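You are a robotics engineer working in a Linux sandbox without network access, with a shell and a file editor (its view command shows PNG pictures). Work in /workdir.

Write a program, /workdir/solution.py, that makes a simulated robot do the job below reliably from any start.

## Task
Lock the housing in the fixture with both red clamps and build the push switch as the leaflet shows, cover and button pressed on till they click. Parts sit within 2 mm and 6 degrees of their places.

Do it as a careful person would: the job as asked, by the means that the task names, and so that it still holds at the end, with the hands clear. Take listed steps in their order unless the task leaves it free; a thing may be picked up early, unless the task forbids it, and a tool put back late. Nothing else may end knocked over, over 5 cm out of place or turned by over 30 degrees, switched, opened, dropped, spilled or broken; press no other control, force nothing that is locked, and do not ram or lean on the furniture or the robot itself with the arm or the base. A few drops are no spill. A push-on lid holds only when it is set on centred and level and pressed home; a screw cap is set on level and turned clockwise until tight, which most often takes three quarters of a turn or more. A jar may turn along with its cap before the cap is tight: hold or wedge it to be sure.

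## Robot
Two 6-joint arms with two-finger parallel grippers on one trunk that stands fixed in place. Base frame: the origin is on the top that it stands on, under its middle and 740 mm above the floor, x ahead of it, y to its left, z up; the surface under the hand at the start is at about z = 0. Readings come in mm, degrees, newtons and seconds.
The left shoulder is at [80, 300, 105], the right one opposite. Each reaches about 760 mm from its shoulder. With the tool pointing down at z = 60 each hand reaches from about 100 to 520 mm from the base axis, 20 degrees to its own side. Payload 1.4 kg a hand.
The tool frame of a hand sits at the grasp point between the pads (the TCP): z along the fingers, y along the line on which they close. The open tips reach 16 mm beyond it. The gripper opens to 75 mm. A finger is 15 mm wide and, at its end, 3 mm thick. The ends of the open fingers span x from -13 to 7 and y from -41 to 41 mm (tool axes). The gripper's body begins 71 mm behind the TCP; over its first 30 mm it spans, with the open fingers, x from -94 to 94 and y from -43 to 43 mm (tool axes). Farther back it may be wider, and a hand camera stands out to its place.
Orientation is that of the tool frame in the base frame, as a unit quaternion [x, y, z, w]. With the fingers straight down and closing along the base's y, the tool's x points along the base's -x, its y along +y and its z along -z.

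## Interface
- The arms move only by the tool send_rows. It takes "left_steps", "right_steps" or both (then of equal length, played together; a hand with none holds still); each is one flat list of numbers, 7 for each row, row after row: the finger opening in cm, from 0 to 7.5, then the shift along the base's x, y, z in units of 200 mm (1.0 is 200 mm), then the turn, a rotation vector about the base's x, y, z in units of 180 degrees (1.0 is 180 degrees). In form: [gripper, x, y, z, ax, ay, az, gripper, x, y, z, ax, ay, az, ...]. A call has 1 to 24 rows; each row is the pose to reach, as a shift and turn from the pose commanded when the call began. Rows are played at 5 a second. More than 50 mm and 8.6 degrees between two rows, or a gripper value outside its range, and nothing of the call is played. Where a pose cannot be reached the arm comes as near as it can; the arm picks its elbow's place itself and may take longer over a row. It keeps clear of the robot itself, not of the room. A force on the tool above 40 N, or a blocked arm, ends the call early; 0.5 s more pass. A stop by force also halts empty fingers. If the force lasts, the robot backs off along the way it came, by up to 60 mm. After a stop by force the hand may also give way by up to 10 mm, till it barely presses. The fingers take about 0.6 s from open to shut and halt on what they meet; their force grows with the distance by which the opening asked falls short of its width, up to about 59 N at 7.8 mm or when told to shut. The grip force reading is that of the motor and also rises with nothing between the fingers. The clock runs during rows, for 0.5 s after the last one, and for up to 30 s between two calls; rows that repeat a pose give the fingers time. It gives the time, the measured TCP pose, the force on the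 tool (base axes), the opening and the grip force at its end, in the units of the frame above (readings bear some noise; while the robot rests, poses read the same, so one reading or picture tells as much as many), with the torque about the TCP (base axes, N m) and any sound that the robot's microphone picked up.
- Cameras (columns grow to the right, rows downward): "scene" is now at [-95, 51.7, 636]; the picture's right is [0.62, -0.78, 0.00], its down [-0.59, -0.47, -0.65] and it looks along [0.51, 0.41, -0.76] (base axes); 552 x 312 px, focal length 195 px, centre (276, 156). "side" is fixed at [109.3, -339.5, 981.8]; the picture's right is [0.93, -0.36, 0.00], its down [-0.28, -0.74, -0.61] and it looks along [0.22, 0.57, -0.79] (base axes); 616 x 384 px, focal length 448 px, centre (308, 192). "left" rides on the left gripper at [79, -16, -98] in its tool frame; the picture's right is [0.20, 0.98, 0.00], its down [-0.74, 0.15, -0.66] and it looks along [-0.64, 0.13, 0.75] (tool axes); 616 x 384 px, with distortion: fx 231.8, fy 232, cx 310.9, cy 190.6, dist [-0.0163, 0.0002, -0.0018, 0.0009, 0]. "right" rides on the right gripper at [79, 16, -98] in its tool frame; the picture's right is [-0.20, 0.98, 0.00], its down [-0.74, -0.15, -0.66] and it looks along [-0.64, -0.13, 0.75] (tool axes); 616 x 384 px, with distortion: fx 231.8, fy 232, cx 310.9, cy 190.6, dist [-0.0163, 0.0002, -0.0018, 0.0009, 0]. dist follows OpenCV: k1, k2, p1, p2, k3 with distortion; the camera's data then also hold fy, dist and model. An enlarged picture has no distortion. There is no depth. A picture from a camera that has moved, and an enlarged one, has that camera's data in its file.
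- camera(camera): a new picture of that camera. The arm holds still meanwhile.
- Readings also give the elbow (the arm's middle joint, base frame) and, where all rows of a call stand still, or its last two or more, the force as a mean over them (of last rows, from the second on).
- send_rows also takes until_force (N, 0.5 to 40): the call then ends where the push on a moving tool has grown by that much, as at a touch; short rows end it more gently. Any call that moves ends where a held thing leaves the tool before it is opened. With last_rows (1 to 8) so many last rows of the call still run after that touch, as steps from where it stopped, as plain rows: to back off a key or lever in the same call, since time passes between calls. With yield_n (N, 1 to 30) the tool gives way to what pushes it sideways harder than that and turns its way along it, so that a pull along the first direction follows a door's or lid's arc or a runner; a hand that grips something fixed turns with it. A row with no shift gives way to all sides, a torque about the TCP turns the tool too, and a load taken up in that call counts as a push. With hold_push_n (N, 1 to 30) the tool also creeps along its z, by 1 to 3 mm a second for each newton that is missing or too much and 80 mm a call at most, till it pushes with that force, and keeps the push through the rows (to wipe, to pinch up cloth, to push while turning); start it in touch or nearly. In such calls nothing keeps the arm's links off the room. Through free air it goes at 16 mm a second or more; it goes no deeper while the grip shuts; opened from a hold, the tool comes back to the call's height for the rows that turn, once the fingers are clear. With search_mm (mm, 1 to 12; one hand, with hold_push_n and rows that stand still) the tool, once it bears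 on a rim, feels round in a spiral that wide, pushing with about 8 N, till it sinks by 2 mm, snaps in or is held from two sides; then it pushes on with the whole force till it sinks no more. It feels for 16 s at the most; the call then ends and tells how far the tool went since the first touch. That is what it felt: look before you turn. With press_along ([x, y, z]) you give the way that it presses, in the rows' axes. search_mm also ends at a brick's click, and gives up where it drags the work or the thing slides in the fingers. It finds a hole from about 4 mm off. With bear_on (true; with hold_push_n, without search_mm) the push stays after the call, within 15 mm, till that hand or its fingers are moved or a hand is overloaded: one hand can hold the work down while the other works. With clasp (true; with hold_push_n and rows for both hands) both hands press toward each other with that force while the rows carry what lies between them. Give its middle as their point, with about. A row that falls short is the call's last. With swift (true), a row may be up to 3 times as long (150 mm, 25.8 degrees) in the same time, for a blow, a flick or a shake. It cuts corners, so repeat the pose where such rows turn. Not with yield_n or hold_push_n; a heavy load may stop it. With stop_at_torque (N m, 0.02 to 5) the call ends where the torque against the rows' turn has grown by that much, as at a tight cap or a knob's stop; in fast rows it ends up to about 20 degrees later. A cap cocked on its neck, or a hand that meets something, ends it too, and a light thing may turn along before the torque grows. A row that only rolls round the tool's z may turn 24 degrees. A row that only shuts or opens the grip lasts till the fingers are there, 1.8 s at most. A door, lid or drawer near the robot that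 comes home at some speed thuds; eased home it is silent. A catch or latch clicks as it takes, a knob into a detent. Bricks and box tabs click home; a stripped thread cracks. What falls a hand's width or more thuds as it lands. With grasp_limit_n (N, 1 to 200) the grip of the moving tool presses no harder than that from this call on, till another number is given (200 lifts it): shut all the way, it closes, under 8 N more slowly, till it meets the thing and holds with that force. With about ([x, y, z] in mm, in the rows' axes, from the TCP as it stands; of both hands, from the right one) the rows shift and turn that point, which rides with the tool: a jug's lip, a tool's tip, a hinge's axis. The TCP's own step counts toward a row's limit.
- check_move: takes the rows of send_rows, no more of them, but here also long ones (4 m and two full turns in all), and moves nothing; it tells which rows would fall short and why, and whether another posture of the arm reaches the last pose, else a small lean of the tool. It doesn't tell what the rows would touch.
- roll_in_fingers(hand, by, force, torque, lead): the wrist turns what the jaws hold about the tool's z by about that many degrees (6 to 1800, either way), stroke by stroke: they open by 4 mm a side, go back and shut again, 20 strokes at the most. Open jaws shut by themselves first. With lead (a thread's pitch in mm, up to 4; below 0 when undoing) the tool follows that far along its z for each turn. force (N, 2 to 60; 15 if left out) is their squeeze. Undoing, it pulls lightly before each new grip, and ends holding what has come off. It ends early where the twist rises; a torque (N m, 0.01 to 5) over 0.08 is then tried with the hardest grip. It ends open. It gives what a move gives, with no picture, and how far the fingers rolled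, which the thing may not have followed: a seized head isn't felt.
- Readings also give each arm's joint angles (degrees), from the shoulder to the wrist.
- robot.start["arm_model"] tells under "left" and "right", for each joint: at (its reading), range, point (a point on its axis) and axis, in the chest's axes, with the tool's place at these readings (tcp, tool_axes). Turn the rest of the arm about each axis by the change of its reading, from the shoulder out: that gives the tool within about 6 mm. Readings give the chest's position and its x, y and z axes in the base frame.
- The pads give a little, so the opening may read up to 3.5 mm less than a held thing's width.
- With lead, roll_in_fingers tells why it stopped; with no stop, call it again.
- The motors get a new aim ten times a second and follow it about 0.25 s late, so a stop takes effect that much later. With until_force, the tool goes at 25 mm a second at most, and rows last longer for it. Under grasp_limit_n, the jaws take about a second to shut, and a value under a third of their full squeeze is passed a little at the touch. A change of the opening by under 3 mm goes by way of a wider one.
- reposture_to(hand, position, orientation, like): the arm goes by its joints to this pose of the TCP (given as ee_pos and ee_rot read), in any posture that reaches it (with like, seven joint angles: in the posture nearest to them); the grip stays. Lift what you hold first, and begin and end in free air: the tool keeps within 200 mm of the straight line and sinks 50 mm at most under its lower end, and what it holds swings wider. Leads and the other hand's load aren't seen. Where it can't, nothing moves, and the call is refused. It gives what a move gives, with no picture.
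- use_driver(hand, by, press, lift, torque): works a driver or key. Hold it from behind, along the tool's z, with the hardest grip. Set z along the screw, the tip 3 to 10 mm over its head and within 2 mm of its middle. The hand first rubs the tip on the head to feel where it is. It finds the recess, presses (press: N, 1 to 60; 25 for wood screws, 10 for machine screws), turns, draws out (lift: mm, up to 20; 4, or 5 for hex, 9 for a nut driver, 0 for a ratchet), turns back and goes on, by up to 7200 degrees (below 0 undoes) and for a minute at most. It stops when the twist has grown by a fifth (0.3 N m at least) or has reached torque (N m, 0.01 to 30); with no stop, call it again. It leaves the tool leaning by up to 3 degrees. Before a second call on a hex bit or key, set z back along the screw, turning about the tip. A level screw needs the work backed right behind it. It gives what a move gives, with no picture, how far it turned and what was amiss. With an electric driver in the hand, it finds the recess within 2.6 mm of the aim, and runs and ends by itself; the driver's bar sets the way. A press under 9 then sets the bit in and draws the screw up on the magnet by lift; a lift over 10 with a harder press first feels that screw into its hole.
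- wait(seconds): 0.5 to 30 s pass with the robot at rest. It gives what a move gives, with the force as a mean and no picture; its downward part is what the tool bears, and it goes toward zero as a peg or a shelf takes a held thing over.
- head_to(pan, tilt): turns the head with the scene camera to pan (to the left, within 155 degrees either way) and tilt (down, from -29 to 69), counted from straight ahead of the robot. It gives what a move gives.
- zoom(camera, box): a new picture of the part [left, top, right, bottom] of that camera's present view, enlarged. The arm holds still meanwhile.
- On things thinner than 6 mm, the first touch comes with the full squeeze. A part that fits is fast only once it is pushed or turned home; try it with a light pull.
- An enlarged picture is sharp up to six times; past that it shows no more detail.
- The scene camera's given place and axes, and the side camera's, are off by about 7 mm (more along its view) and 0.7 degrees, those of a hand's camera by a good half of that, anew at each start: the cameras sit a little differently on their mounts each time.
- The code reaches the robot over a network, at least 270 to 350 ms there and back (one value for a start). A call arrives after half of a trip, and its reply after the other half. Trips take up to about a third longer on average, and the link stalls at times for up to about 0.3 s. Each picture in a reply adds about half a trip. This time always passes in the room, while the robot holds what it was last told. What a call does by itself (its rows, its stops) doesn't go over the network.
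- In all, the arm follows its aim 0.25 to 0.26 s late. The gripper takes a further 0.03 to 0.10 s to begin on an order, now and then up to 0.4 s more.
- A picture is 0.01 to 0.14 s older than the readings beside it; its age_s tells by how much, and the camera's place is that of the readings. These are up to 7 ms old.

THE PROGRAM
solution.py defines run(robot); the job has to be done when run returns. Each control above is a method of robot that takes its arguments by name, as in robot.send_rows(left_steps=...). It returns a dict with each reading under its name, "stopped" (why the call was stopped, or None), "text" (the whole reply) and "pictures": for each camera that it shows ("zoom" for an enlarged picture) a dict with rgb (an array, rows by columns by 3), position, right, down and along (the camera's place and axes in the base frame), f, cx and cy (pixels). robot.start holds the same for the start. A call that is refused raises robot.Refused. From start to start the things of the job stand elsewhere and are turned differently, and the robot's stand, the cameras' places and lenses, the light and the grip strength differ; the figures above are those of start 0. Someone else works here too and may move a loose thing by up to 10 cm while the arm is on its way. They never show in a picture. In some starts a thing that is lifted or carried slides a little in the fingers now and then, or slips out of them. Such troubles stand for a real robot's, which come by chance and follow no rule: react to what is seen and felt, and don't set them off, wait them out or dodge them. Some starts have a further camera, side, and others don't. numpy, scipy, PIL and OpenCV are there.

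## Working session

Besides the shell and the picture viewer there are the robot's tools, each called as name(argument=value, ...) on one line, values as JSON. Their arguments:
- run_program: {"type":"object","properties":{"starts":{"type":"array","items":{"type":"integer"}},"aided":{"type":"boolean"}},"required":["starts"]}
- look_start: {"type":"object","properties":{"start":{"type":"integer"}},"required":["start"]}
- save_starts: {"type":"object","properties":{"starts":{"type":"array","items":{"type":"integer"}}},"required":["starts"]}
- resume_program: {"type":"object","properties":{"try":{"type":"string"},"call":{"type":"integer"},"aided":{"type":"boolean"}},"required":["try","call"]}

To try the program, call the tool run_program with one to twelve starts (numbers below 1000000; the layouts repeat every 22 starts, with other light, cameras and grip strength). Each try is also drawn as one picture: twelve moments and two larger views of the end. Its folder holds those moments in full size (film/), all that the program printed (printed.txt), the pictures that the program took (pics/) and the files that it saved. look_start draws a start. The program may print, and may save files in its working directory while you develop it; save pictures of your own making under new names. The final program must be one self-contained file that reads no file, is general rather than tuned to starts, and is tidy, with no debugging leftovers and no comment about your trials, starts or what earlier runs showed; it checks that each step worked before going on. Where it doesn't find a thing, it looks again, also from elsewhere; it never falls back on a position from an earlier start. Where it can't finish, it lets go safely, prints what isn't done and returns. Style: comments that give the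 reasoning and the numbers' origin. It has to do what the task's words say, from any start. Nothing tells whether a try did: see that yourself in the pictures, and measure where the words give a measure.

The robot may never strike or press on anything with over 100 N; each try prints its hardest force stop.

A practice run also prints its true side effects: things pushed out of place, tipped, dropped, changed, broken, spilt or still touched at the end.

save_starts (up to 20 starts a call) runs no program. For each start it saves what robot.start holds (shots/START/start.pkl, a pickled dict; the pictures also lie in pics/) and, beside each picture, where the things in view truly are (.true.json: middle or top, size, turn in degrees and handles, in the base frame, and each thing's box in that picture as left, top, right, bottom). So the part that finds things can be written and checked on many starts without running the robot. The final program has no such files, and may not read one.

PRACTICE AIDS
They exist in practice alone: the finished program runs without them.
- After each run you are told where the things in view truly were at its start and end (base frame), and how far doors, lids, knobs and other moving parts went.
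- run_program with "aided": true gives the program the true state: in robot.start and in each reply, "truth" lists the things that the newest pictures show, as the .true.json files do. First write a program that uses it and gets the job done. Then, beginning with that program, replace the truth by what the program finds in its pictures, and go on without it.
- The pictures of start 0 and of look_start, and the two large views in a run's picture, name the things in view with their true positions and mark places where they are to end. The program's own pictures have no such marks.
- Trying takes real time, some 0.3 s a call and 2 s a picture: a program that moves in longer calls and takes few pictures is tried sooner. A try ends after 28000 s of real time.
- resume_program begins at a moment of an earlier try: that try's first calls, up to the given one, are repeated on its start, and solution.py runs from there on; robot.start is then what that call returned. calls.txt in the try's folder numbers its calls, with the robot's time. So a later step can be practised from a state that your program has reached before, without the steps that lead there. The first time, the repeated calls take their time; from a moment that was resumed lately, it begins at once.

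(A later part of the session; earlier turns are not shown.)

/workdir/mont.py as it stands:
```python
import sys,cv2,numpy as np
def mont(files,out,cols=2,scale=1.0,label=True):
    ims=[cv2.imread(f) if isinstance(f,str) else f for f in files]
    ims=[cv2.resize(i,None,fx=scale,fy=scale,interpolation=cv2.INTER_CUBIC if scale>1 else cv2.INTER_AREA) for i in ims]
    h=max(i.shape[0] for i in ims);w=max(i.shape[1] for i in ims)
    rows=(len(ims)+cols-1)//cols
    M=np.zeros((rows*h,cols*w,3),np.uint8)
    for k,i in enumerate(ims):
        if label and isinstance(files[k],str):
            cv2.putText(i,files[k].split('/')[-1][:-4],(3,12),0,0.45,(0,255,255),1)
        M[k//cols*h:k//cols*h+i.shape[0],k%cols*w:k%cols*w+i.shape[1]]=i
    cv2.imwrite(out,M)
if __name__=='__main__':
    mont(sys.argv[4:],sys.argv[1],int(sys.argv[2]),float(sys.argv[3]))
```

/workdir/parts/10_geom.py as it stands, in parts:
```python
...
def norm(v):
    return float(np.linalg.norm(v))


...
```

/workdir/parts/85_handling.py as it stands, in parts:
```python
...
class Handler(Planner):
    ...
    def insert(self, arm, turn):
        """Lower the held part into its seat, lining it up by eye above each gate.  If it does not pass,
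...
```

run_program(starts=[44,46,47,48,49,50,51,53])

```text
start 44: the program ran to its end; ended at 1095 s after 479 calls; force stops 0; side effects: none; picture: runs/038_start44/film.png
truly, at the start (base frame, mm): long switch housing middle [477.0, 576.0, 11.0], turned 173.0 degrees; orange mains terminal middle [598.0, 337.0, 13.0], turned 164.0 degrees; green load terminal middle [214.0, -23.0, 13.0], turned -57.0 degrees; contact unit middle [488.0, 197.0, 20.0], turned -150.0 degrees; cord grip middle [415.0, 125.0, 12.0], turned 173.0 degrees; cord grip middle [215.0, 177.0, 12.0], turned -44.0 degrees; pilot lamp middle [683.0, 332.0, 16.0], turned 21.0 degrees; switch cover middle [207.0, 296.0, 10.0], turned -114.0 degrees; button cap middle [203.0, 67.0, 8.0], turned 105.0 degrees; left swing clamp middle [442.0, 270.0, 83.0], turned to 0.0 degrees (shut 90.0, open 0.0); right swing clamp middle [324.0, 152.0, 83.0], turned to 0.0 degrees (shut 90.0, open 0.0); leaflet middle [538.0, -27.0, 133.0], turned -136.0 degrees
truly, at the end (base frame, mm): long switch housing middle [385.0, 208.0, 73.0], turned -135.0 degrees; orange mains terminal middle [404.0, 238.0, 82.0], turned -135.0 degrees; green load terminal middle [356.0, 190.0, 82.0], turned -135.0 degrees; contact unit middle [380.0, 213.0, 89.0], turned -135.0 degrees; cord grip middle [373.0, 172.0, 81.0], turned 45.0 degrees; cord grip middle [421.0, 220.0, 81.0], turned 45.0 degrees; pilot lamp middle [397.0, 196.0, 85.0], turned -35.0 degrees; switch cover middle [385.0, 208.0, 89.0], turned -135.0 degrees; button cap middle [380.0, 213.0, 109.0], turned 157.0 degrees; right swing clamp middle [329.0, 152.0, 83.0], turned to 90.0 degrees (shut 90.0, open 0.0); left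 swing clamp middle [442.0, 265.0, 83.0], turned to 90.0 degrees (shut 90.0, open 0.0); leaflet middle [538.0, -27.0, 133.0], turned -136.0 degrees
truly, parts that move: left swing clamp turns from 90 (shut) to 0 (open) degrees: 0 at the start, 0 to 90 on the way, 90 at the end; right swing clamp turns from 90 (shut) to 0 (open) degrees: 0 at the start, 0 to 90 on the way, 90 at the end
setback: the contact unit cannot be made out in the fingers
setback: the contact unit cannot be made out in the fingers
setback: the contact unit cannot be made out in the fingers
setback: the contact unit cannot be made out in the fingers
the switch is built and clamped

start 46: the program ran to its end; ended at 7911 s after 1791 calls; force stops 0; side effects: none; picture: runs/038_start46/film.png
truly, at the start (base frame, mm): long switch housing middle [644.0, 481.0, 11.0], turned -33.0 degrees; orange mains terminal middle [440.0, 376.0, 13.0], turned -13.0 degrees; green load terminal middle [293.0, 239.0, 13.0], turned 84.0 degrees; contact unit middle [200.0, 350.0, 20.0], turned -30.0 degrees; cord grip middle [160.0, 62.0, 12.0], turned -110.0 degrees; cord grip middle [141.0, 106.0, 12.0], turned 14.0 degrees; switch cover middle [319.0, -12.0, 10.0], turned 61.0 degrees; button cap middle [145.0, -41.0, 8.0], turned 166.0 degrees; left swing clamp middle [406.0, 234.0, 83.0], turned to 0.0 degrees (shut 90.0, open 0.0); right swing clamp middle [289.0, 117.0, 83.0], turned to 0.0 degrees (shut 90.0, open 0.0); leaflet middle [581.0, -19.0, 133.0], turned -141.0 degrees
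truly, at the end (base frame, mm): long switch housing middle [644.0, 481.0, 11.0], turned -33.0 degrees; orange mains terminal middle [440.0, 376.0, 13.0], turned -13.0 degrees; green load terminal middle [293.0, 239.0, 13.0], turned 84.0 degrees; contact unit middle [200.0, 350.0, 20.0], turned -30.0 degrees; cord grip middle [160.0, 62.0, 12.0], turned -110.0 degrees; cord grip middle [141.0, 106.0, 12.0], turned 14.0 degrees; switch cover middle [319.0, -12.0, 10.0], turned 61.0 degrees; button cap middle [145.0, -41.0, 8.0], turned 166.0 degrees; left swing clamp middle [406.0, 234.0, 83.0], turned to 0.0 degrees (shut 90.0, open 0.0); right swing clamp middle [289.0, 117.0, 83.0], turned to 0.0 degrees (shut 90.0, open 0.0)
truly, parts that move: left swing clamp turns from 90 (shut) to 0 (open) degrees: 0 at the start, 0 to 0 on the way, 0 at the end; right swing clamp turns from 90 (shut) to 0 (open) degrees: 0 at the start, 0 to 0 on the way, 0 at the end
setback: the contact unit is not to be found
setback: the contact unit is not to be found
setback: the lamp is not to be found
setback: the lamp is not to be found
setback: the housing cannot be gripped
setback: the housing is not to be found
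setback: the housing is not to be found
setback: the housing is not to be found
setback: the housing is not where it was
setback: the housing is not to be found
setback: the housing is not to be found
setback: the housing is not to be found
setback: the housing is not to be found
setback: the housing is not to be found
setback: the housing is not to be found
setback: the housing is not to be found
setback: the housing is not to be found
setback: the housing is not to be found
setback: the housing is not to be found
setback: the housing is not to be found
setback: the housing is not to be found
setback: the housing is not to be found
setback: the housing is not to be found
setback: the housing is not to be found
setback: the housing is not to be found
setback: the housing is not to be found
setback: the housing is not to be found
not done: housing, left clamp, right clamp, contact unit, orange terminal, green terminal, first cord grip, second cord grip, lamp, cover, button

start 47: the program ran to its end; ended at 921 s after 376 calls; force stops 0; side effects: none; picture: runs/038_start47/film.png
truly, at the start (base frame, mm): long switch housing middle [577.0, 428.0, 11.0], turned 150.0 degrees; orange mains terminal middle [468.0, 590.0, 13.0], turned 151.0 degrees; green load terminal middle [291.0, 254.0, 13.0], turned -45.0 degrees; contact unit middle [709.0, 512.0, 20.0], turned -78.0 degrees; cord grip middle [370.0, 44.0, 12.0], turned 140.0 degrees; cord grip middle [264.0, -31.0, 12.0], turned -114.0 degrees; pilot lamp middle [470.0, 404.0, 16.0], turned -81.0 degrees; switch cover middle [154.0, 56.0, 10.0], turned 165.0 degrees; button cap middle [81.0, -125.0, 8.0], turned -103.0 degrees; leaflet middle [562.0, -23.0, 133.0], turned -136.0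 degrees; right swing clamp middle [324.0, 152.0, 83.0], turned to 0.0 degrees (shut 90.0, open 0.0)
truly, at the end (base frame, mm): long switch housing middle [386.0, 208.0, 73.0], turned -135.0 degrees; orange mains terminal middle [405.0, 237.0, 82.0], turned -135.0 degrees; green load terminal middle [357.0, 189.0, 82.0], turned -135.0 degrees; contact unit middle [381.0, 213.0, 89.0], turned -135.0 degrees; cord grip middle [374.0, 172.0, 81.0], turned -135.0 degrees; cord grip middle [422.0, 220.0, 81.0], turned -135.0 degrees; pilot lamp middle [398.0, 196.0, 85.0], turned -127.0 degrees; switch cover middle [386.0, 208.0, 89.0], turned -135.0 degrees; button cap middle [381.0, 213.0, 109.0], turned -100.0 degrees; left swing clamp middle [442.0, 265.0, 83.0], turned to 90.0 degrees (shut 90.0, open 0.0); right swing clamp middle [329.0, 152.0, 83.0], turned to 90.0 degrees (shut 90.0, open 0.0)
truly, parts that move: right swing clamp turns from 90 (shut) to 0 (open) degrees: 0 at the start, 0 to 90 on the way, 90 at the end; left swing clamp turns from 90 (shut) to 0 (open) degrees: 0 at the start, 0 to 90 on the way, 90 at the end
the switch is built and clamped

start 48: the program ran to its end; ended at 889 s after 380 calls; force stops 0; side effects: none; picture: runs/038_start48/film.png
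truly, at the start (base frame, mm): long switch housing middle [367.0, 518.0, 11.0], turned -26.0 degrees; orange mains terminal middle [200.0, 550.0, 13.0], turned -154.0 degrees; green load terminal middle [390.0, 179.0, 13.0], turned 148.0 degrees; contact unit middle [139.0, 241.0, 20.0], turned 44.0 degrees; cord grip middle [174.0, 89.0, 12.0], turned -45.0 degrees; cord grip middle [290.0, -134.0, 12.0], turned -104.0 degrees; switch cover middle [93.0, 130.0, 10.0], turned 112.0 degrees; button cap middle [359.0, 108.0, 8.0], turned 68.0 degrees; left swing clamp middle [271.0, 253.0, 83.0], turned to 0.0 degrees (shut 90.0, open 0.0); right swing clamp middle [271.0, 87.0, 83.0], turned to 0.0 degrees (shut 90.0, open 0.0); leaflet middle [546.0, -3.0, 133.0], turned -93.0 degrees
truly, at the end (base frame, mm): long switch housing middle [275.0, 170.0, 73.0], turned -90.0 degrees; orange mains terminal middle [268.0, 203.0, 82.0], turned -90.0 degrees; green load terminal middle [268.0, 135.0, 82.0], turned -90.0 degrees; contact unit middle [269.0, 170.0, 89.0], turned -90.0 degrees; cord grip middle [292.0, 136.0, 81.0], turned 90.0 degrees; cord grip middle [293.0, 203.0, 81.0], turned -90.0 degrees; pilot lamp middle [292.0, 170.0, 85.0], turned 29.0 degrees; switch cover middle [275.0, 170.0, 89.0], turned -90.0 degrees; button cap middle [269.0, 170.0, 109.0], turned -67.0 degrees; left swing clamp middle [275.0, 249.0, 83.0], turned to 90.0 degrees (shut 90.0, open 0.0); right swing clamp middle [275.0, 91.0, 83.0], turned to 90.0 degrees (shut 90.0, open 0.0)
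truly, parts that move: left swing clamp turns from 90 (shut) to 0 (open) degrees: 0 at the start, 0 to 90 on the way, 90 at the end; right swing clamp turns from 90 (shut) to 0 (open) degrees: 0 at the start, 0 to 90 on the way, 90 at the end
setback: the left arm reports: stopped in row 7 (left hand): the held thing left the tool; the commanded pose is now the measured one
the switch is built and clamped

start 49: the program ran to its end; ended at 1310 s after 490 calls; force stops 0; side effects: none; picture: runs/038_start49/film.png
truly, at the start (base frame, mm): long switch housing middle [153.0, 174.0, 11.0], turned 100.0 degrees; orange mains terminal middle [702.0, 349.0, 13.0], turned -161.0 degrees; green load terminal middle [146.0, -46.0, 13.0], turned -113.0 degrees; contact unit middle [478.0, 437.0, 20.0], turned 152.0 degrees; cord grip middle [434.0, 97.0, 12.0], turned 26.0 degrees; cord grip middle [230.0, -212.0, 12.0], turned 108.0 degrees; pilot lamp middle [491.0, 246.0, 16.0], turned -18.0 degrees; switch cover middle [324.0, -30.0, 10.0], turned 33.0 degrees; button cap middle [105.0, -127.0, 8.0], turned 115.0 degrees; left swing clamp middle [371.0, 199.0, 83.0], turned to 0.0 degrees (shut 90.0, open 0.0); right swing clamp middle [253.0, 82.0, 83.0], turned to 0.0 degrees (shut 90.0, open 0.0); leaflet middle [524.0, -93.0, 133.0], turned -125.0 degrees
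truly, at the end (base frame, mm): long switch housing middle [315.0, 138.0, 73.0], turned -135.0 degrees; orange mains terminal middle [334.0, 167.0, 82.0], turned -135.0 degrees; green load terminal middle [286.0, 119.0, 82.0], turned -134.0 degrees; contact unit middle [310.0, 143.0, 89.0], turned -135.0 degrees; cord grip middle [303.0, 102.0, 81.0], turned 46.0 degrees; cord grip middle [351.0, 151.0, 81.0], turned -135.0 degrees; pilot lamp middle [327.0, 126.0, 85.0], turned -52.0 degrees; switch cover middle [315.0, 138.0, 89.0], turned -134.0 degrees; button cap middle [310.0, 143.0, 109.0], turned 113.0 degrees; left swing clamp middle [371.0, 194.0, 83.0], turned to 90.0 degrees (shut 90.0, open 0.0); right swing clamp middle [259.0, 82.0, 83.0], turned to 90.0 degrees (shut 90.0, open 0.0)
truly, parts that move: left swing clamp turns from 90 (shut) to 0 (open) degrees: 0 at the start, 0 to 90 on the way, 90 at the end; right swing clamp turns from 90 (shut) to 0 (open) degrees: 0 at the start, 0 to 90 on the way, 90 at the end
setback: the contact unit is not to be found
the switch is built and clamped

start 50: the program ran to its end; ended at 563 s after 183 calls; force stops 0; side effects: none; picture: runs/038_start50/film.png
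truly, at the start (base frame, mm): long switch housing middle [463.0, 559.0, 11.0], turned 77.0 degrees; orange mains terminal middle [112.0, 366.0, 13.0], turned -139.0 degrees; green load terminal middle [332.0, -269.0, 13.0], turned 56.0 degrees; contact unit middle [361.0, 154.0, 20.0], turned 23.0 degrees; cord grip middle [388.0, 64.0, 12.0], turned -169.0 degrees; cord grip middle [241.0, -143.0, 12.0], turned 179.0 degrees; pilot lamp middle [75.0, 499.0, 16.0], turned 103.0 degrees; switch cover middle [147.0, 79.0, 10.0], turned 34.0 degrees; button cap middle [303.0, -61.0, 8.0], turned -13.0 degrees; left swing clamp middle [271.0, 253.0, 83.0], turned to 0.0 degrees (shut 90.0, open 0.0); right swing clamp middle [271.0, 87.0, 83.0], turned to 0.0 degrees (shut 90.0, open 0.0); leaflet middle [589.0, 111.0, 133.0], turned -81.0 degrees
truly, at the end (base frame, mm): long switch housing middle [275.0, 170.0, 73.0], turned -90.0 degrees; orange mains terminal middle [113.0, 368.0, 13.0], turned -142.0 degrees; green load terminal middle [332.0, -269.0, 13.0], turned 56.0 degrees; contact unit middle [268.0, 170.0, 89.0], turned -90.0 degrees; cord grip middle [388.0, 64.0, 12.0], turned -169.0 degrees; cord grip middle [241.0, -143.0, 12.0], turned 179.0 degrees; pilot lamp middle [75.0, 499.0, 16.0], turned 103.0 degrees; switch cover middle [147.0, 79.0, 10.0], turned 34.0 degrees; button cap middle [303.0, -61.0, 8.0], turned -13.0 degrees; left swing clamp middle [275.0, 249.0, 83.0], turned to 90.0 degrees (shut 90.0, open 0.0); right swing clamp middle [275.0, 91.0, 83.0], turned to 90.0 degrees (shut 90.0, open 0.0)
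truly, parts that move: left swing clamp turns from 90 (shut) to 0 (open) degrees: 0 at the start, 0 to 90 on the way, 90 at the end; right swing clamp turns from 90 (shut) to 0 (open) degrees: 0 at the start, 0 to 90 on the way, 90 at the end
setback: the left arm reports: out of reach
setback: it found no way there; nothing moved
setback: it found no way there; nothing moved
setback: it found no way there; nothing moved
setback: it found no way there; nothing moved
setback: it found no way there; nothing moved
setback: the left arm reports: out of reach
setback: the left arm reports: out of reach
setback: the left arm reports: out of reach
setback: the left arm reports: out of reach
setback: the left arm reports: out of reach
setback: the left arm reports: out of reach
setback: the left arm reports: out of reach
setback: the left arm reports: out of reach
setback: the left arm reports: out of reach
setback: the left arm reports: out of reach
setback: the left arm reports: out of reach
setback: the left arm reports: out of reach
setback: the left arm reports: out of reach
setback: the left arm reports: out of reach
setback: the left arm reports: out of reach
setback: the left arm reports: out of reach
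setback: the left arm reports: out of reach
setback: the left arm reports: out of reach
not done: orange terminal, green terminal, first cord grip, second cord grip, lamp, cover, button

start 51: the program ran to its end; ended at 955 s after 388 calls; force stops 0; side effects: none; picture: runs/038_start51/film.png
truly, at the start (base frame, mm): long switch housing middle [701.0, 231.0, 11.0], turned -84.0 degrees; orange mains terminal middle [619.0, 459.0, 13.0], turned 115.0 degrees; green load terminal middle [281.0, 231.0, 13.0], turned 133.0 degrees; contact unit middle [451.0, 342.0, 20.0], turned -34.0 degrees; cord grip middle [133.0, -28.0, 12.0], turned 39.0 degrees; cord grip middle [87.0, -154.0, 12.0], turned -118.0 degrees; switch cover middle [111.0, 138.0, 10.0], turned -143.0 degrees; button cap middle [31.0, 181.0, 8.0], turned -120.0 degrees; left swing clamp middle [371.0, 199.0, 83.0], turned to 0.0 degrees (shut 90.0, open 0.0); leaflet middle [522.0, -12.0, 133.0], turned -150.0 degrees; right swing clamp middle [253.0, 82.0, 83.0], turned to 0.0 degrees (shut 90.0, open 0.0)
truly, at the end (base frame, mm): long switch housing middle [315.0, 138.0, 73.0], turned -135.0 degrees; orange mains terminal middle [334.0, 167.0, 82.0], turned -135.0 degrees; green load terminal middle [286.0, 119.0, 82.0], turned -135.0 degrees; contact unit middle [311.0, 143.0, 89.0], turned -135.0 degrees; cord grip middle [303.0, 102.0, 81.0], turned 45.0 degrees; pilot lamp middle [328.0, 126.0, 85.0], turned 19.0 degrees; switch cover middle [315.0, 138.0, 89.0], turned -135.0 degrees; button cap middle [311.0, 143.0, 109.0], turned -113.0 degrees; left swing clamp middle [371.0, 194.0, 83.0], turned to 90.0 degrees (shut 90.0, open 0.0); right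 swing clamp middle [259.0, 82.0, 83.0], turned to 90.0 degrees (shut 90.0, open 0.0); leaflet middle [522.0, -12.0, 133.0], turned -150.0 degrees
truly, parts that move: left swing clamp turns from 90 (shut) to 0 (open) degrees: 0 at the start, 0 to 90 on the way, 90 at the end; right swing clamp turns from 90 (shut) to 0 (open) degrees: 0 at the start, 0 to 90 on the way, 90 at the end
setback: the housing is not where it was
the switch is built and clamped

start 53: the program ran to its end; ended at 828 s after 335 calls; force stops 0; side effects: none; picture: runs/038_start53/film.png
truly, at the start (base frame, mm): long switch housing middle [74.0, 551.0, 11.0], turned 141.0 degrees; orange mains terminal middle [368.0, 383.0, 13.0], turned 142.0 degrees; green load terminal middle [147.0, -117.0, 13.0], turned 165.0 degrees; contact unit middle [264.0, 479.0, 20.0], turned 109.0 degrees; cord grip middle [97.0, 58.0, 12.0], turned -127.0 degrees; cord grip middle [347.0, -119.0, 12.0], turned -46.0 degrees; pilot lamp middle [345.0, 621.0, 16.0], turned -104.0 degrees; switch cover middle [117.0, 137.0, 10.0], turned 15.0 degrees; button cap middle [325.0, -7.0, 8.0], turned 44.0 degrees; left swing clamp middle [271.0, 253.0, 83.0], turned to 0.0 degrees (shut 90.0, open 0.0); leaflet middle [560.0, 121.0, 133.0], turned -96.0 degrees; right swing clamp middle [271.0, 87.0, 83.0], turned to 0.0 degrees (shut 90.0, open 0.0)
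truly, at the end (base frame, mm): long switch housing middle [275.0, 170.0, 73.0], turned -90.0 degrees; orange mains terminal middle [268.0, 204.0, 82.0], turned -89.0 degrees; green load terminal middle [268.0, 137.0, 82.0], turned -90.0 degrees; contact unit middle [269.0, 170.0, 89.0], turned -90.0 degrees; cord grip middle [292.0, 136.0, 81.0], turned -90.0 degrees; cord grip middle [292.0, 205.0, 81.0], turned 90.0 degrees; pilot lamp middle [292.0, 170.0, 85.0], turned 161.0 degrees; switch cover middle [275.0, 170.0, 89.0], turned -90.0 degrees; button cap middle [269.0, 170.0, 109.0], turned 95.0 degrees; left swing clamp middle [275.0, 249.0, 83.0], turned to 90.0 degrees (shut 90.0, open 0.0); right swing clamp middle [275.0, 91.0, 83.0], turned to 90.0 degrees (shut 90.0, open 0.0)
truly, parts that move: left swing clamp turns from 90 (shut) to 0 (open) degrees: 0 at the start, 0 to 90 on the way, 90 at the end; right swing clamp turns from 90 (shut) to 0 (open) degrees: 0 at the start, 0 to 90 on the way, 90 at the end
the switch is built and clamped
```

```bash
cd /workdir; cat tr.sh; ./tr.sh 038_start46 0 140 "route\|settle" | cut -c1-220 | head -120
```

```text
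#!/bin/bash
# tr.sh RUN [from] [to] [grep -v pattern]
sed 's/np.float64//g;s/np.float32//g;s/array//g;s/  */ /g' /workdir/runs/$1*/trace.txt | awk -v a=${2:-0} -v b=${3:-9999} '{n=$0; sub(/^\[ */,"",n); n=n+0; if($0 !~ /^\[/ || (n>=a && n<=b)) print}' | grep -Ev "${4:- fit | route | settle |hints|inspect|FIND|FOUND|plates|deliver}" | cut -c1-${W:-190}
[ 1] route left [ -0. -44. 22. -22. 0. 0.] 1 1.0s
[ 3] route right [ 1. -44. 22. -22. 0. 0.] 1 0.9s
[ 15] plates 0.86 (-1.1 8.7 9.3 | 0.3 -0.1 0.1)
[ 15] plates fixture 0.5842748922448111
[ 15] plates leaflet 0.8854908616718401
[ 15] hints housing [((1.47), ([644., 481.]))]
[ 15] hints contact unit [((1.52), ([201., 350.]))]
[ 15] hints orange terminal [((1.68), ([440., 376.]))]
[ 15] hints green terminal [((1.68), ([293., 239.]))]
[ 15] hints second cord grip [((1.57), ([142., 106.])), ((1.49), ([160., 62.]))]
[ 15] hints lamp []
[ 15] hints cover [((1.67), ([319., -12.])), ((1.07), ([644., 482.])), ((0.94), ([ 452., -162.]))]
[ 15] hints button [((1.73), ([145., -41.]))]
[ 15] route left [ 55. -44. 22. -22. 0. 0.] 1 0.1s
[ 27] hints housing [((1.48), ([644., 481.]))]
[ 27] hints contact unit [((1.52), ([201., 350.])), ((1.3), ([366., 701.]))]
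[ 27] hints orange terminal [((1.68), ([440., 376.]))]
[ 27] hints green terminal [((1.68), ([293., 239.]))]
[ 27] hints second cord grip [((1.57), ([142., 106.])), ((1.49), ([160., 62.]))]
[ 27] hints lamp []
[ 27] hints cover [((1.67), ([319., -12.])), ((1.07), ([644., 482.])), ((0.94), ([ 452., -162.]))]
[ 27] hints button [((1.74), ([145., -41.]))]
[ 27] FIND button
[ 29] route left [-18. -20. 14. -13. -2. 85.] 1 0.2s
[ 31] fit fixture sup 0.57 mer 0.56 L1665 f232 off (2.7 -5.8 -4.7 | -2.2 -1.7 0.3) sig 35.2 5.1 3.4s
[ 31] fit left clamp sup 0.56 mer 0.56 L168 f232 off (-0.2 0.1 -0.5 | 0.0 0.0 0.0) sig 1.6 3.0 1.5s
[ 31] fit right clamp sup 0.66 mer 0.66 L281 f232 off (-0.0 -0.3 -0.4 | 0.2 0.3 -0.1) sig 1.6 3.0 1.5s
[ 31] fit leaflet sup 0.83 mer 0.80 L546 f232 off (-4.2 2.8 2.8 | 0.3 0.3 0.0) sig 3.7 1.6 0.8s
[ 31] route left [ -4. 15. -7. -12. -1. 51.] 1 0.2s
[ 33] fit fixture sup 0.70 mer 0.70 L1812 f297 off (1.4 1.1 3.4 | 0.4 0.4 0.0) sig 6.2 1.3 2.2s
[ 33] fit left clamp sup 0.56 mer 0.55 L421 f297 off (-0.1 -0.1 -0.4 | 0.1 -0.0 1.0) sig 0.9 2.4 0.9s
[ 33] fit right clamp sup 0.00 mer 0.00 L0 f297 off (0.0 0.0 0.0 | 0.0 0.0 0.0) sig 0.9 0.9 0.3s
[ 33] route left [-33. 11. -4. -13. -0. -3.] 1 0.2s
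[ 35] fit fixture sup 0.63 mer 0.62 L4845 f363 off (-1.4 0.9 1.0 | 0.9 -0.6 -0.1) sig 4.5 1.1 2.5s
[ 35] fit left clamp sup 0.50 mer 0.50 L533 f363 off (-0.1 0.1 -0.1 | 0.0 0.0 0.1) sig 0.8 0.6 0.3s
[ 35] fit right clamp sup 0.71 mer 0.71 L544 f363 off (0.0 0.2 -0.4 | -0.1 -0.0 0.4) sig 0.8 0.8 0.3s
[ 35] route left [-29. 14. -6. -12. 0. -54.] 1 0.1s
[ 37] fit fixture sup 0.68 mer 0.68 L3543 f291 off (0.0 -0.3 0.4 | -0.5 0.1 -0.1) sig 4.0 1.0 4.0s
[ 37] fit left clamp sup 0.56 mer 0.55 L550 f291 off (-0.2 0.1 -0.6 | 0.1 0.1 -0.6) sig 0.8 0.5 1.4s
[ 37] fit right clamp sup 0.51 mer 0.50 L438 f291 off (0.0 0.2 -0.5 | -0.0 -0.1 -0.0) sig 0.8 0.4 0.2s
[ 37] route left [-81. 21. -3. -23. 0. -55.] 1 0.1s
[ 39] inspect button [188. -88. 8.] 1 None
[ 39] inspect button [110. 8. 8.] 1 None
[ 39] inspect button [191. -88. 10.] 2 None
[ 39] inspect button [113. 8. 10.] 2 None
[ 39] explore [100. 440. 0.] 0.703836299308265
[ 39] route left [ 64. -31. 33. -7. 1. -80.] 2 0.8s
[ 42] hints housing [((1.48), ([644., 481.]))]
[ 42] hints contact unit [((1.52), ([201., 350.])), ((1.3), ([366., 701.])), ((0.9), ([185., 240.]))]
[ 42] hints orange terminal [((1.68), ([440., 376.]))]
[ 42] hints green terminal [((1.68), ([293., 239.]))]
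[ 42] hints second cord grip [((1.57), ([142., 106.])), ((1.49), ([160., 62.])), ((0.97), ([223., 345.]))]
[ 42] hints lamp []
[ 42] hints cover [((1.67), ([319., -12.])), ((1.07), ([644., 482.])), ((0.94), ([ 452., -162.]))]
[ 42] hints button []
[ 42] explore [520. 280. 0.] 0.626177822514779
[ 42] route left [ -6. 16. -4. -32. 1. -86.] 1 0.3s
[ 44] hints housing [((1.48), ([644., 481.]))]
[ 44] hints contact unit [((1.52), ([201., 350.])), ((1.3), ([366., 701.])), ((0.9), ([185., 240.]))]
[ 44] hints orange terminal [((1.68), ([440., 376.]))]
[ 44] hints green terminal [((1.68), ([293., 239.]))]
[ 44] hints second cord grip [((1.57), ([142., 106.])), ((1.49), ([160., 62.])), ((0.97), ([223., 345.]))]
[ 44] hints lamp []
[ 44] hints cover [((1.67), ([319., -12.])), ((1.07), ([644., 482.])), ((0.94), ([ 452., -162.])), ((0.86), ([658., 143.]))]
[ 44] hints button []
[ 44] explore [-20. 420. 0.] 0.4964507827714205
[ 44] route left [113. -31. 33. -7. 1. -79.] 1 0.2s
[ 47] hints housing [((1.48), ([644., 481.]))]
[ 47] hints contact unit [((1.52), ([201., 350.])), ((1.3), ([366., 701.])), ((0.9), ([185., 240.]))]
[ 47] hints orange terminal [((1.68), ([440., 376.]))]
[ 47] hints green terminal [((1.68), ([293., 239.]))]
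[ 47] hints second cord grip [((1.57), ([142., 106.])), ((1.49), ([160., 62.])), ((0.97), ([223., 345.]))]
[ 47] hints lamp []
[ 47] hints cover [((1.67), ([319., -12.])), ((1.07), ([644., 482.])), ((0.94), ([ 452., -162.])), ((0.86), ([658., 143.]))]
[ 47] hints button []
[ 47] explore [-100. 0. 0.] 0.35719987178284557
[ 47] route left [-108. -38. 54. -50. -5. 82.] 2 0.5s
[ 50] hints housing [((1.48), ([644., 481.]))]
[ 50] hints contact unit [((1.52), ([201., 350.])), ((1.3), ([366., 701.])), ((1.12), ([ 76., -19.])), ((1.12), ([106., -78.]))]
[ 50] hints orange terminal [((1.68), ([440., 376.]))]
[ 50] hints green terminal [((1.68), ([293., 239.]))]
[ 50] hints second cord grip [((1.57), ([142., 106.])), ((1.49), ([160., 62.])), ((0.97), ([223., 345.]))]
[ 50] hints lamp []
[ 50] hints cover [((1.67), ([319., -12.])), ((1.07), ([644., 482.])), ((0.94), ([ 452., -162.])), ((0.86), ([658., 143.]))]
[ 50] hints button [((0.92), ([107., -97.]))]
[ 50] route left [-74. 3. 26. -49. -3. 81.] 2 0.7s
[ 52] inspect button [156. -48. 8.] 1 ((0.81), (0.76), (1.57), '(146.2 -39.0 2.0 | -0.0 -0.0 9.7)')
[ 52] FOUND button (147.0 -39.0 0.0 | 0.0 0.0 9.8)
[ 52] FIND green terminal
[ 52] route left [ -0. -15. 36. -26. -1. 76.] 2 0.8s
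[ 54] inspect green terminal [295. 250. 12.] 1 ((0.74), (0.68), (0.44), '(294.4 238.3 -3.9 | -0.1 0.1 83.6)')
[ 54] inspect green terminal [295. 250. 13.] 5 ((0.41), (0.62), (0.05), '(292.8 237.2 25.8 | -118.2 133.0 -3.1)')
[ 54] FOUND green terminal (294.4 237.8 -0.0 | -0.0 0.0 83.6)
[ 54] FIND orange terminal
[ 54] route left [ 20. 17. 4. -26. -1. 82.] 1 0.2s
[ 56] inspect orange terminal [438. 380. 12.] 1 ((0.85), (0.88), (0.59), '(442.5 372.9 -0.4 | 0.4 0.0 -12.8)')
[ 56] FOUND orange terminal (442.4 372.3 -0.0 | 0.0 0.0 -12.8)
[ 56] FIND cover
[ 56] route left [-42. 21. -1. -25. -1. 82.] 2 1.1s
[ 58] route left [ 23. 58. -58. -20. -2. 85.] 2 0.4s
[ 60] inspect cover [664. 466. 10.] 1 ((0.54), (0.62), (0.02), '(647.1 477.7 -5.4 | -0.1 0.4 -34.0)')
[ 60] inspect cover [650. 461. 34.] 5 ((0.63), (0.7), (0.01), '(647.6 477.1 11.5 | 51.9 172.2 6.7)')
[ 60] FOUND cover (648.1 476.6 19.0 | 51.7 171.8 6.3)
[ 60] FIND first cord grip
[ 60] route left [-55. -4. 27. -13. 2. 78.] 2 0.4s
[ 63] inspect first cord grip [136. 109. 12.] 1 ((0.67), (0.81), (1.48), '(142.2 110.0 1.9 | -0.0 0.3 14.2)')
[ 63] inspect first cord grip [158. 60. 12.] 1 ((0.77), (0.86), (1.63), '(161.0 66.3 2.1 | -0.0 0.4 70.3)')
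[ 63] FOUND first cord grip (161.9 66.8 0.0 | -0.0 0.0 70.3)
[ 63] FIND second cord grip
[ 63] route left [ 30. -12. 34. -12. 2. 75.] 1 0.1s
[ 65] inspect second cord grip [257. 375. 12.] 1 None
[ 65] inspect second cord grip [239. 330. 12.] 1 None
[ 65] inspect second cord grip [257. 377. 9.] 3 None
[ 65] inspect second cord grip [248. 298. 9.] 3 None
[ 65] explore [860. 120. 0.] 0.35312707728268566
[ 65] route left [-13. 58. -57. -51. 0. -90.] 1 0.1s
[ 68] hints housing [((1.48), ([644., 481.]))]
[ 68] hints contact unit [((1.52), ([201., 350.])), ((1.3), ([366., 701.])), ((1.12), ([ 76., -19.])), ((1.12), ([106., -78.]))]
[ 68] hints second cord grip []
[ 68] hints lamp []
```

View /workdir/runs/038_start46/film.png

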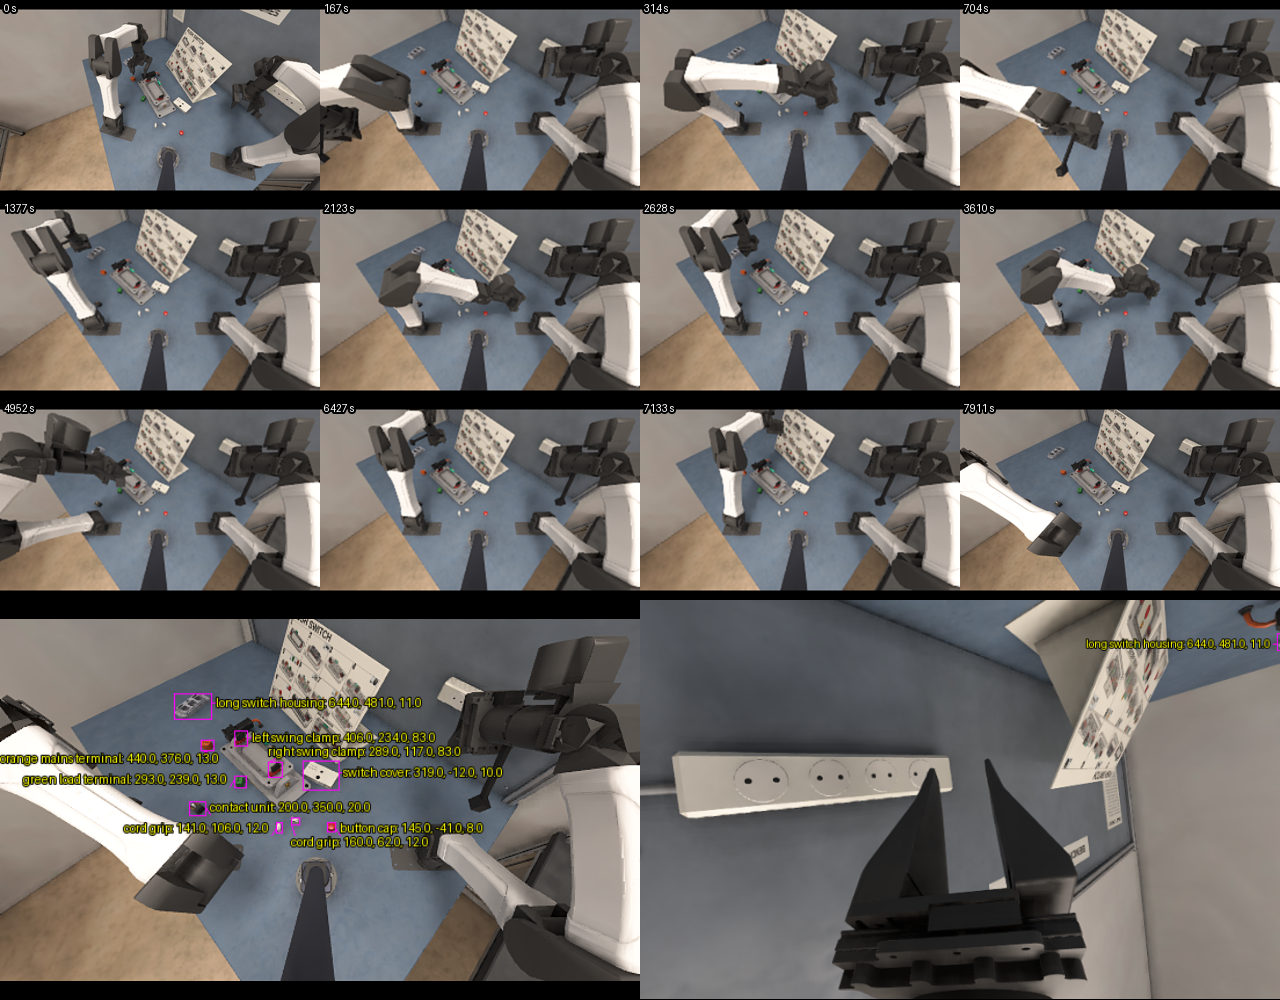

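```bash
cd /workdir && ls runs/038_start46/pics/*.png | sed -n 22,50p | xargs -n1 basename | tr '\n' ' '; ./tr.sh 038_start46 68 330 "route|settle|hints [^cl]|hints cover| fit " | grep -v "hints" | head -90
```

```text
027_zoom.png 028_zoom.png 029_zoom.png 032_zoom.png 034_left.png 037_zoom.png 040_zoom.png 042_zoom.png 045_zoom.png 050_left.png 053_left.png 057_left.png 061_left.png 064_zoom.png 066_zoom.png 069_zoom.png 071_zoom.png 074_zoom.png 078_zoom.png 080_zoom.png 084_left.png 086_left.png 089_left.png 091_left.png 094_left.png 096_left.png 099_left.png 1001_right.png 1005_left.png [ 68] explore [420. 740. 0.] 0.3478133891403007
[ 70] explore [220. 500. 0.] 0.28777184355477453
[ 72] explore [500. 200. 0.] 0.28202298607184434
[ 74] explore [ 140. -360. 0.] 0.2724814093032144
[ 76] explore [400. 100. 0.] 0.22483251839191223
[ 78] explore [440. 320. 0.] 0.2011600141977135
[ 82] inspect second cord grip [410. 109. 12.] 1 None
[ 82] inspect second cord grip [504. 109. 12.] 1 None
[ 82] inspect second cord grip [410. 102. 9.] 3 None
[ 82] inspect second cord grip [504. 107. 9.] 3 None
[ 82] explore [860. 260. 0.] 0.17637654898666064
[ 84] explore [ 0. 300. 0.] 0.1587904848465225
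[101] inspect second cord grip [142. 106. 12.] 1 ((0.73), (0.91), (1.64), '(144.1 107.5 0.7 | -0.7 0.2 14.1)')
[101] inspect second cord grip [201. 110. 12.] 1 None
[101] FOUND second cord grip (144.6 108.6 0.0 | -0.0 0.0 14.1)
[101] FIND contact unit
[103] inspect contact unit [249. 407. 9.] 1 None
[103] inspect contact unit [147. 302. 9.] 1 None
[103] inspect contact unit [246. 392. 17.] 5 None
[103] inspect contact unit [147. 302. 17.] 5 None
[105] inspect contact unit [399. 758. 9.] 1 None
[105] inspect contact unit [387. 746. 9.] 1 None
[105] inspect contact unit [405. 758. 17.] 5 None
[105] inspect contact unit [384. 740. 17.] 5 None
[107] inspect contact unit [258. 382. 9.] 1 None
[107] inspect contact unit [267. 322. 9.] 1 None
[107] inspect contact unit [258. 379. 17.] 5 None
[107] inspect contact unit [156. 298. 17.] 5 None
[110] inspect contact unit [58. -7. 9.] 1 None
[110] inspect contact unit [61. 38. 9.] 1 None
[110] inspect contact unit [ 46. -25. 17.] 5 ((0.36), (0.59), (0.02), '(38.3 -22.0 14.8 | -89.5 3.1 -2.5)')
[110] inspect contact unit [58. 38. 17.] 5 ((0.24), (0.46), (0.01), '(59.8 35.7 13.7 | -4.4 -89.6 -5.5)')
[110] explore [280. 20. 0.] 0.16808318307970035
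[112] explore [ 0. -420. 0.] 0.15472206548095352
[114] explore [ 600. -160. 0.] 0.15106899124302978
[117] explore [40. 40. 0.] 0.1470154926681116
[119] explore [860. 380. 0.] 0.14253112624076544
[122] explore [520. 200. 0.] 0.13168206680092798
[126] inspect contact unit [534. 202. 9.] 1 None
[126] inspect contact unit [501. 232. 9.] 1 None
[126] inspect contact unit [531. 202. 17.] 5 ((0.18), (0.38), (0.01), '(526.5 214.4 39.3 | -151.5 96.9 -0.7)')
[126] inspect contact unit [489. 232. 17.] 5 ((0.24), (0.49), (0.04), '(493.1 241.0 13.5 | -72.9 -61.3 61.7)')
[126] explore [220. 140. 0.] 0.1262977271747971
[128] explore [ 0. -60. 0.] 0.11709150180799449
[131] explore [400. -40. 0.] 0.11558152485345445
[133] explore [ 20. 500. 0.] 0.11416757933168273
[136] explore [320. 240. 0.] 0.11210390024180567
[138] explore [120. 300. 0.] 0.1108735677295859
[141] explore [860. 200. 0.] 0.11053213552036321
[145] explore [640. 160. 0.] 0.1050695636882649
[147] explore [480. 480. 0.] 0.10327820903123962
[149] explore [200. 80. 0.] 0.09761935167178859
[151] explore [500. 40. 0.] 0.09642149326189176
[153] explore [340. 840. 0.] 0.08862500549002578
[156] explore [-40. 40. 0.] 0.08683043973303115
[160] explore [860. 320. 0.] 0.0816634691592919
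[163] SETBACK the contact unit is not to be found 
[163] FIND contact unit
[163] explore [380. 300. 0.] 0.07944431995862014
[165] explore [280. 200. 0.] 0.07461874860522959
[167] explore [380. -60. 0.] 0.07391476641035691
[169] explore [ 600. -160. 0.] 0.07367816861503039
[171] explore [340. 60. 0.] 0.06903988481193303
[173] explore [60. 0. 0.] 0.06889491730345354
[175] explore [ 120. -300. 0.] 0.0688479986776512
[177] explore [860. 420. 0.] 0.06530033377478035
[180] explore [640. 160. 0.] 0.06432987468580581
[182] explore [ 0. 320. 0.] 0.061681203134335956
[186] explore [440. 160. 0.] 0.060347822869626366
[189] explore [720. 160. 0.] 0.05699007888874747
[192] explore [520. 240. 0.] 0.05677188553381114
[194] explore [520. 60. 0.] 0.05486424111923275
[196] explore [240. 40. 0.] 0.053075321362147376
[198] explore [ 20. -320. 0.] 0.051977759345303465
[200] explore [440. 0. 0.] 0.050403132578593815
[203] explore [860. 200. 0.] 0.049420170624315723
[206] explore [ 220. -500. 0.] 0.04760000147689607
[210] explore [440. 340. 0.] 0.04598391527491739
[212] explore [120. 300. 0.] 0.04474628141247382
[215] explore [-40. -40. 0.] 0.043735566626874875
[220] inspect contact unit [56. -6. 9.] 1 None
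[220] inspect contact unit [134. -33. 9.] 1 None
[220] inspect contact unit [ 35. -30. 17.] 5 ((0.33), (0.61), (0.03), '(29.9 -20.1 39.6 | -11.3 -179.4 1.2)')
[220] inspect contact unit [ 50. -15. 17.] 5 ((0.29), (0.6), (0.1), '(47.9 -15.5 13.2 | -119.9 17.0 117.8)')
[220] explore [220. 140. 0.] 0.043226973933962416
[222] SETBACK the contact unit is not to be found 
[222] FIND housing
[224] inspect housing [534. 35. 7.] 1 ((0.39), (0.45), (0.14), '(512.6 10.0 -0.2 | -0.0 -0.0 39.4)')
[224] inspect housing [534. 31. 41.] 5 ((0.27), (0.68), (0.01), '(545.8 27.2 21.6 | -38.9 175.6 -0.6)')
[224] inspect housing [367. 107. 41.] 5 ((0.58), (0.78), (0.04), '(362.6 135.5 22.0 | -162.9 -68.0 0.4)')
```

```bash
cd /workdir && P=runs/038_start46/pics; python3 mont.py v/a.png 3 0.7 $P/045_zoom.png $P/069_zoom.png $P/071_zoom.png $P/074_zoom.png $(ls $P/*.png | awk -F/ '{n=$NF+0; if(n>=118 && n<=135) print}'); sed -n 101,108p runs/038_start46/calls.txt
```

```text
101 417.7 s zoom
102 422.4 s send_rows
103 422.8 s zoom
104 432.1 s send_rows
105 432.6 s zoom
106 440.7 s send_rows
107 441.0 s zoom
108 452.0 s send_rows
```

View /workdir/v/a.png

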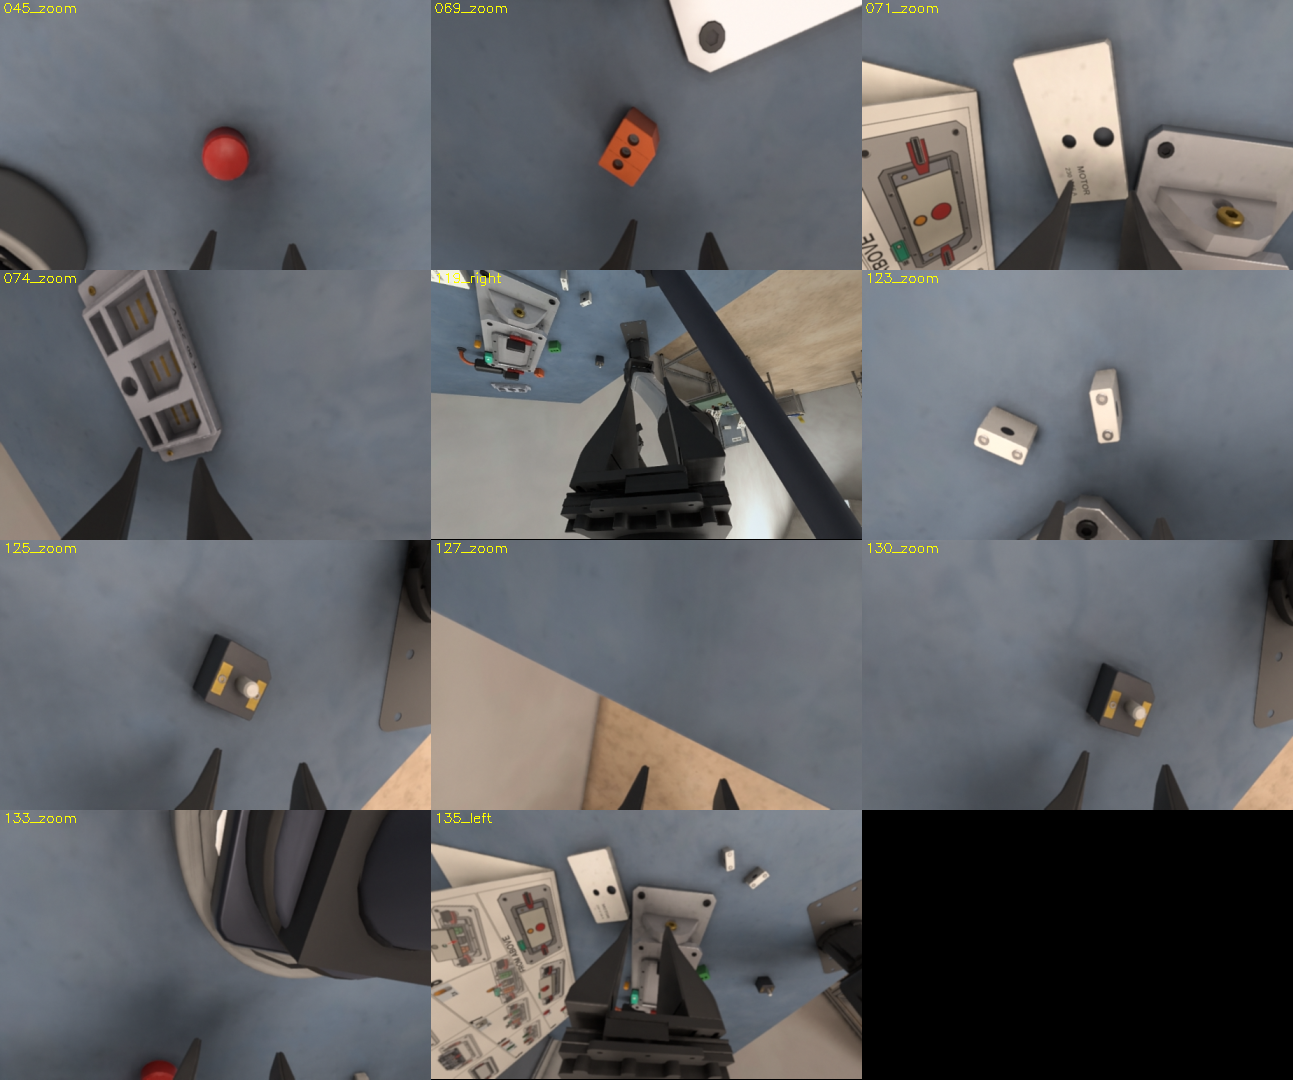

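```bash
cd /workdir && cat lib.py | head -70; cat > v/q.py <<'EOF'
import sys;sys.path.insert(0,'/workdir')
from lib import *
P='runs/038_start46/pics/'
for f,pts in (('045_zoom',{'button':(322,222)}),('071_zoom',{'cover':(290,110)}),('125_zoom',{'contact top':(345,165),'side':(300,170),'b':(335,225)}),('074_zoom',{'housing':(165,140)}),('123_zoom',{'cord':(348,205)}),('069_zoom',{'orange':(300,235)})):
    rgb=cv2.imread(P+f+'.png')[...,::-1].astype(np.float32);log=np.log(cv2.GaussianBlur(rgb,(0,0),2)+8)
    t=np.dstack([log[...,0]-log[...,1],log[...,2]-log[...,1],log[...,1]]);sp=t[::4,::4].reshape(-1,3)
    b=sp[np.linalg.norm(sp[:,:2]-BENCH_TINT,axis=1)<.11]
    print(f,'median all',np.round(np.median(sp,0),2),'gate',len(b),len(sp),np.round(np.median(b,0),2) if len(b) else None,{k:np.round(t[y,x]-np.median(sp,0),2) for k,(x,y) in pts.items()})
EOF
python3 v/q.py
```

```text
import sys,json,glob,pickle,time;sys.path.insert(0,'/workdir/src')
for f in sorted(glob.glob('/workdir/parts/*.py')): exec(compile(open(f).read(),f,'exec'))
from dev import readlog
np.set_printoptions(precision=2,suppress=True,linewidth=170)
LAY={int(k):v for k,v in json.load(open('/workdir/layouts.json')).items()}
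def truepose(s,name):
    if name=='fixture':
        a,b=[np.array(next(t for t in LAY[s] if t['name'].startswith(n))['pivot']) for n in('left sw','right sw')]
        return [upright(*((a+b)/2)[:2],np.degrees(np.arctan2(*(b-a)[1::-1])))]
    return [upright(*t['centre'][:2],t['yaw']) for t in LAY[s] if name in t['name'] and 'yaw' in t]
def scenepics(s):
    L=readlog(glob.glob(f'/workdir/runs/01[12]_start{s}')[0])
    return [r['pictures']['scene'] for n,k,r in L if n=='camera'][0],[r['pictures']['zoom'] for n,k,r in L if n=='zoom'],L
def mosaic(s):
    full,Z,L=scenepics(s);Z=Z[:9];T=[]
    for k,p in enumerate(Z):
        ref=full['rgb'][k//3*104:k//3*104+104,k%3*184:k%3*184+184].astype(float);sm=cv2.resize(p['rgb'],(184,104),interpolation=cv2.INTER_AREA).astype(float)
        T.append(np.clip(p['rgb']*np.median((ref+1)/(sm+1),(0,1)),0,255).astype('uint8'))
    return View({**Z[0],'rgb':np.vstack([np.hstack(T[j*3:j*3+3]) for j in range(3)])})
def draw(view,shape,T,others=(),k=2,col=(0,255,255),im=None):
    if im is None: im=cv2.resize(view.rgb[:,:,::-1],None,fx=k,fy=k,interpolation=cv2.INTER_CUBIC)
    seen=seen_samples(view,shape,T,others)
    if seen.sum()==0: return im
    uv,n,J,sp=view.edges_of(shape,T,seen);o,sure=view.nearest_edges(uv,n,.8)
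    for (u,v),s in zip((uv+.5)*k-.5,sure): cv2.circle(im,(int(round(u*8)),int(round(v*8))),6,col if s>.4 else (255,0,255),-1,cv2.LINE_AA,3)
    return im
def drawsolid(view,solid,im,k=2,col=(0,255,0)):
    uv=(view.project(solid.corners)+.5)*k-.5
    cv2.polylines(im,[cv2.convexHull(np.round(uv).astype(np.int32))],True,col,1,cv2.LINE_AA)
def crop(im,view,P,k,w,h):
    u,v=(view.project(np.array(P,float))*k).astype(int);im=cv2.copyMakeBorder(im,h,h,w,w,cv2.BORDER_CONSTANT);u=np.clip(u,0,im.shape[1]-2*w);v=np.clip(v,0,im.shape[0]-2*h);return im[v+h-h//2:v+h+h-h//2,u+w-w//2:u+w+w-w//2]
def loadfit(f):
    d=pickle.load(open(f,'rb'));rgb=cv2.imdecode(d['rgb'],1)
    v=View(dict(rgb=rgb,f=d['f'],cx=d['centre'][0]+.5,cy=d['centre'][1]+.5,right=d['T'][:3,0],down=d['T'][:3,1],along=d['T'][:3,2],position=d['T'][:3,3]))
    return v,d
def fmt(T): return '(%.1f %.1f %.1f | %.1f %.1f %.1f)'%tuple(to_twist(T))
045_zoom median all [-0.05  0.07  4.8 ] gate 11 14938 [-0.08  0.09  4.73] {'button': array([ 0.94, -0.17, -0.49], dtype=float32)}
071_zoom median all [ 0.05 -0.03  4.87] gate 0 14938 None {'cover': array([ 0.02, -0.06,  0.59], dtype=float32)}
125_zoom median all [-0.04  0.06  4.78] gate 11 14938 [-0.08  0.09  4.74] {'contact top': array([ 0.13, -0.1 , -0.2 ], dtype=float32), 'side': array([ 0.01, -0.01, -1.05], dtype=float32), 'b': array([ 0.13, -0.11, -0.32], dtype=float32)}
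074_zoom median all [-0.04  0.07  4.7 ] gate 718 14938 [-0.08  0.09  4.6 ] {'housing': array([ 0.1 , -0.07,  0.35], dtype=float32)}
123_zoom median all [-0.06  0.07  4.93] gate 261 14938 [-0.08  0.09  4.88] {'cord': array([ 0.12, -0.16,  0.57], dtype=float32)}
069_zoom median all [-0.05  0.07  4.63] gate 357 14938 [-0.09  0.1   4.59] {'orange': array([ 0.8 , -0.64, -0.11], dtype=float32)}
```

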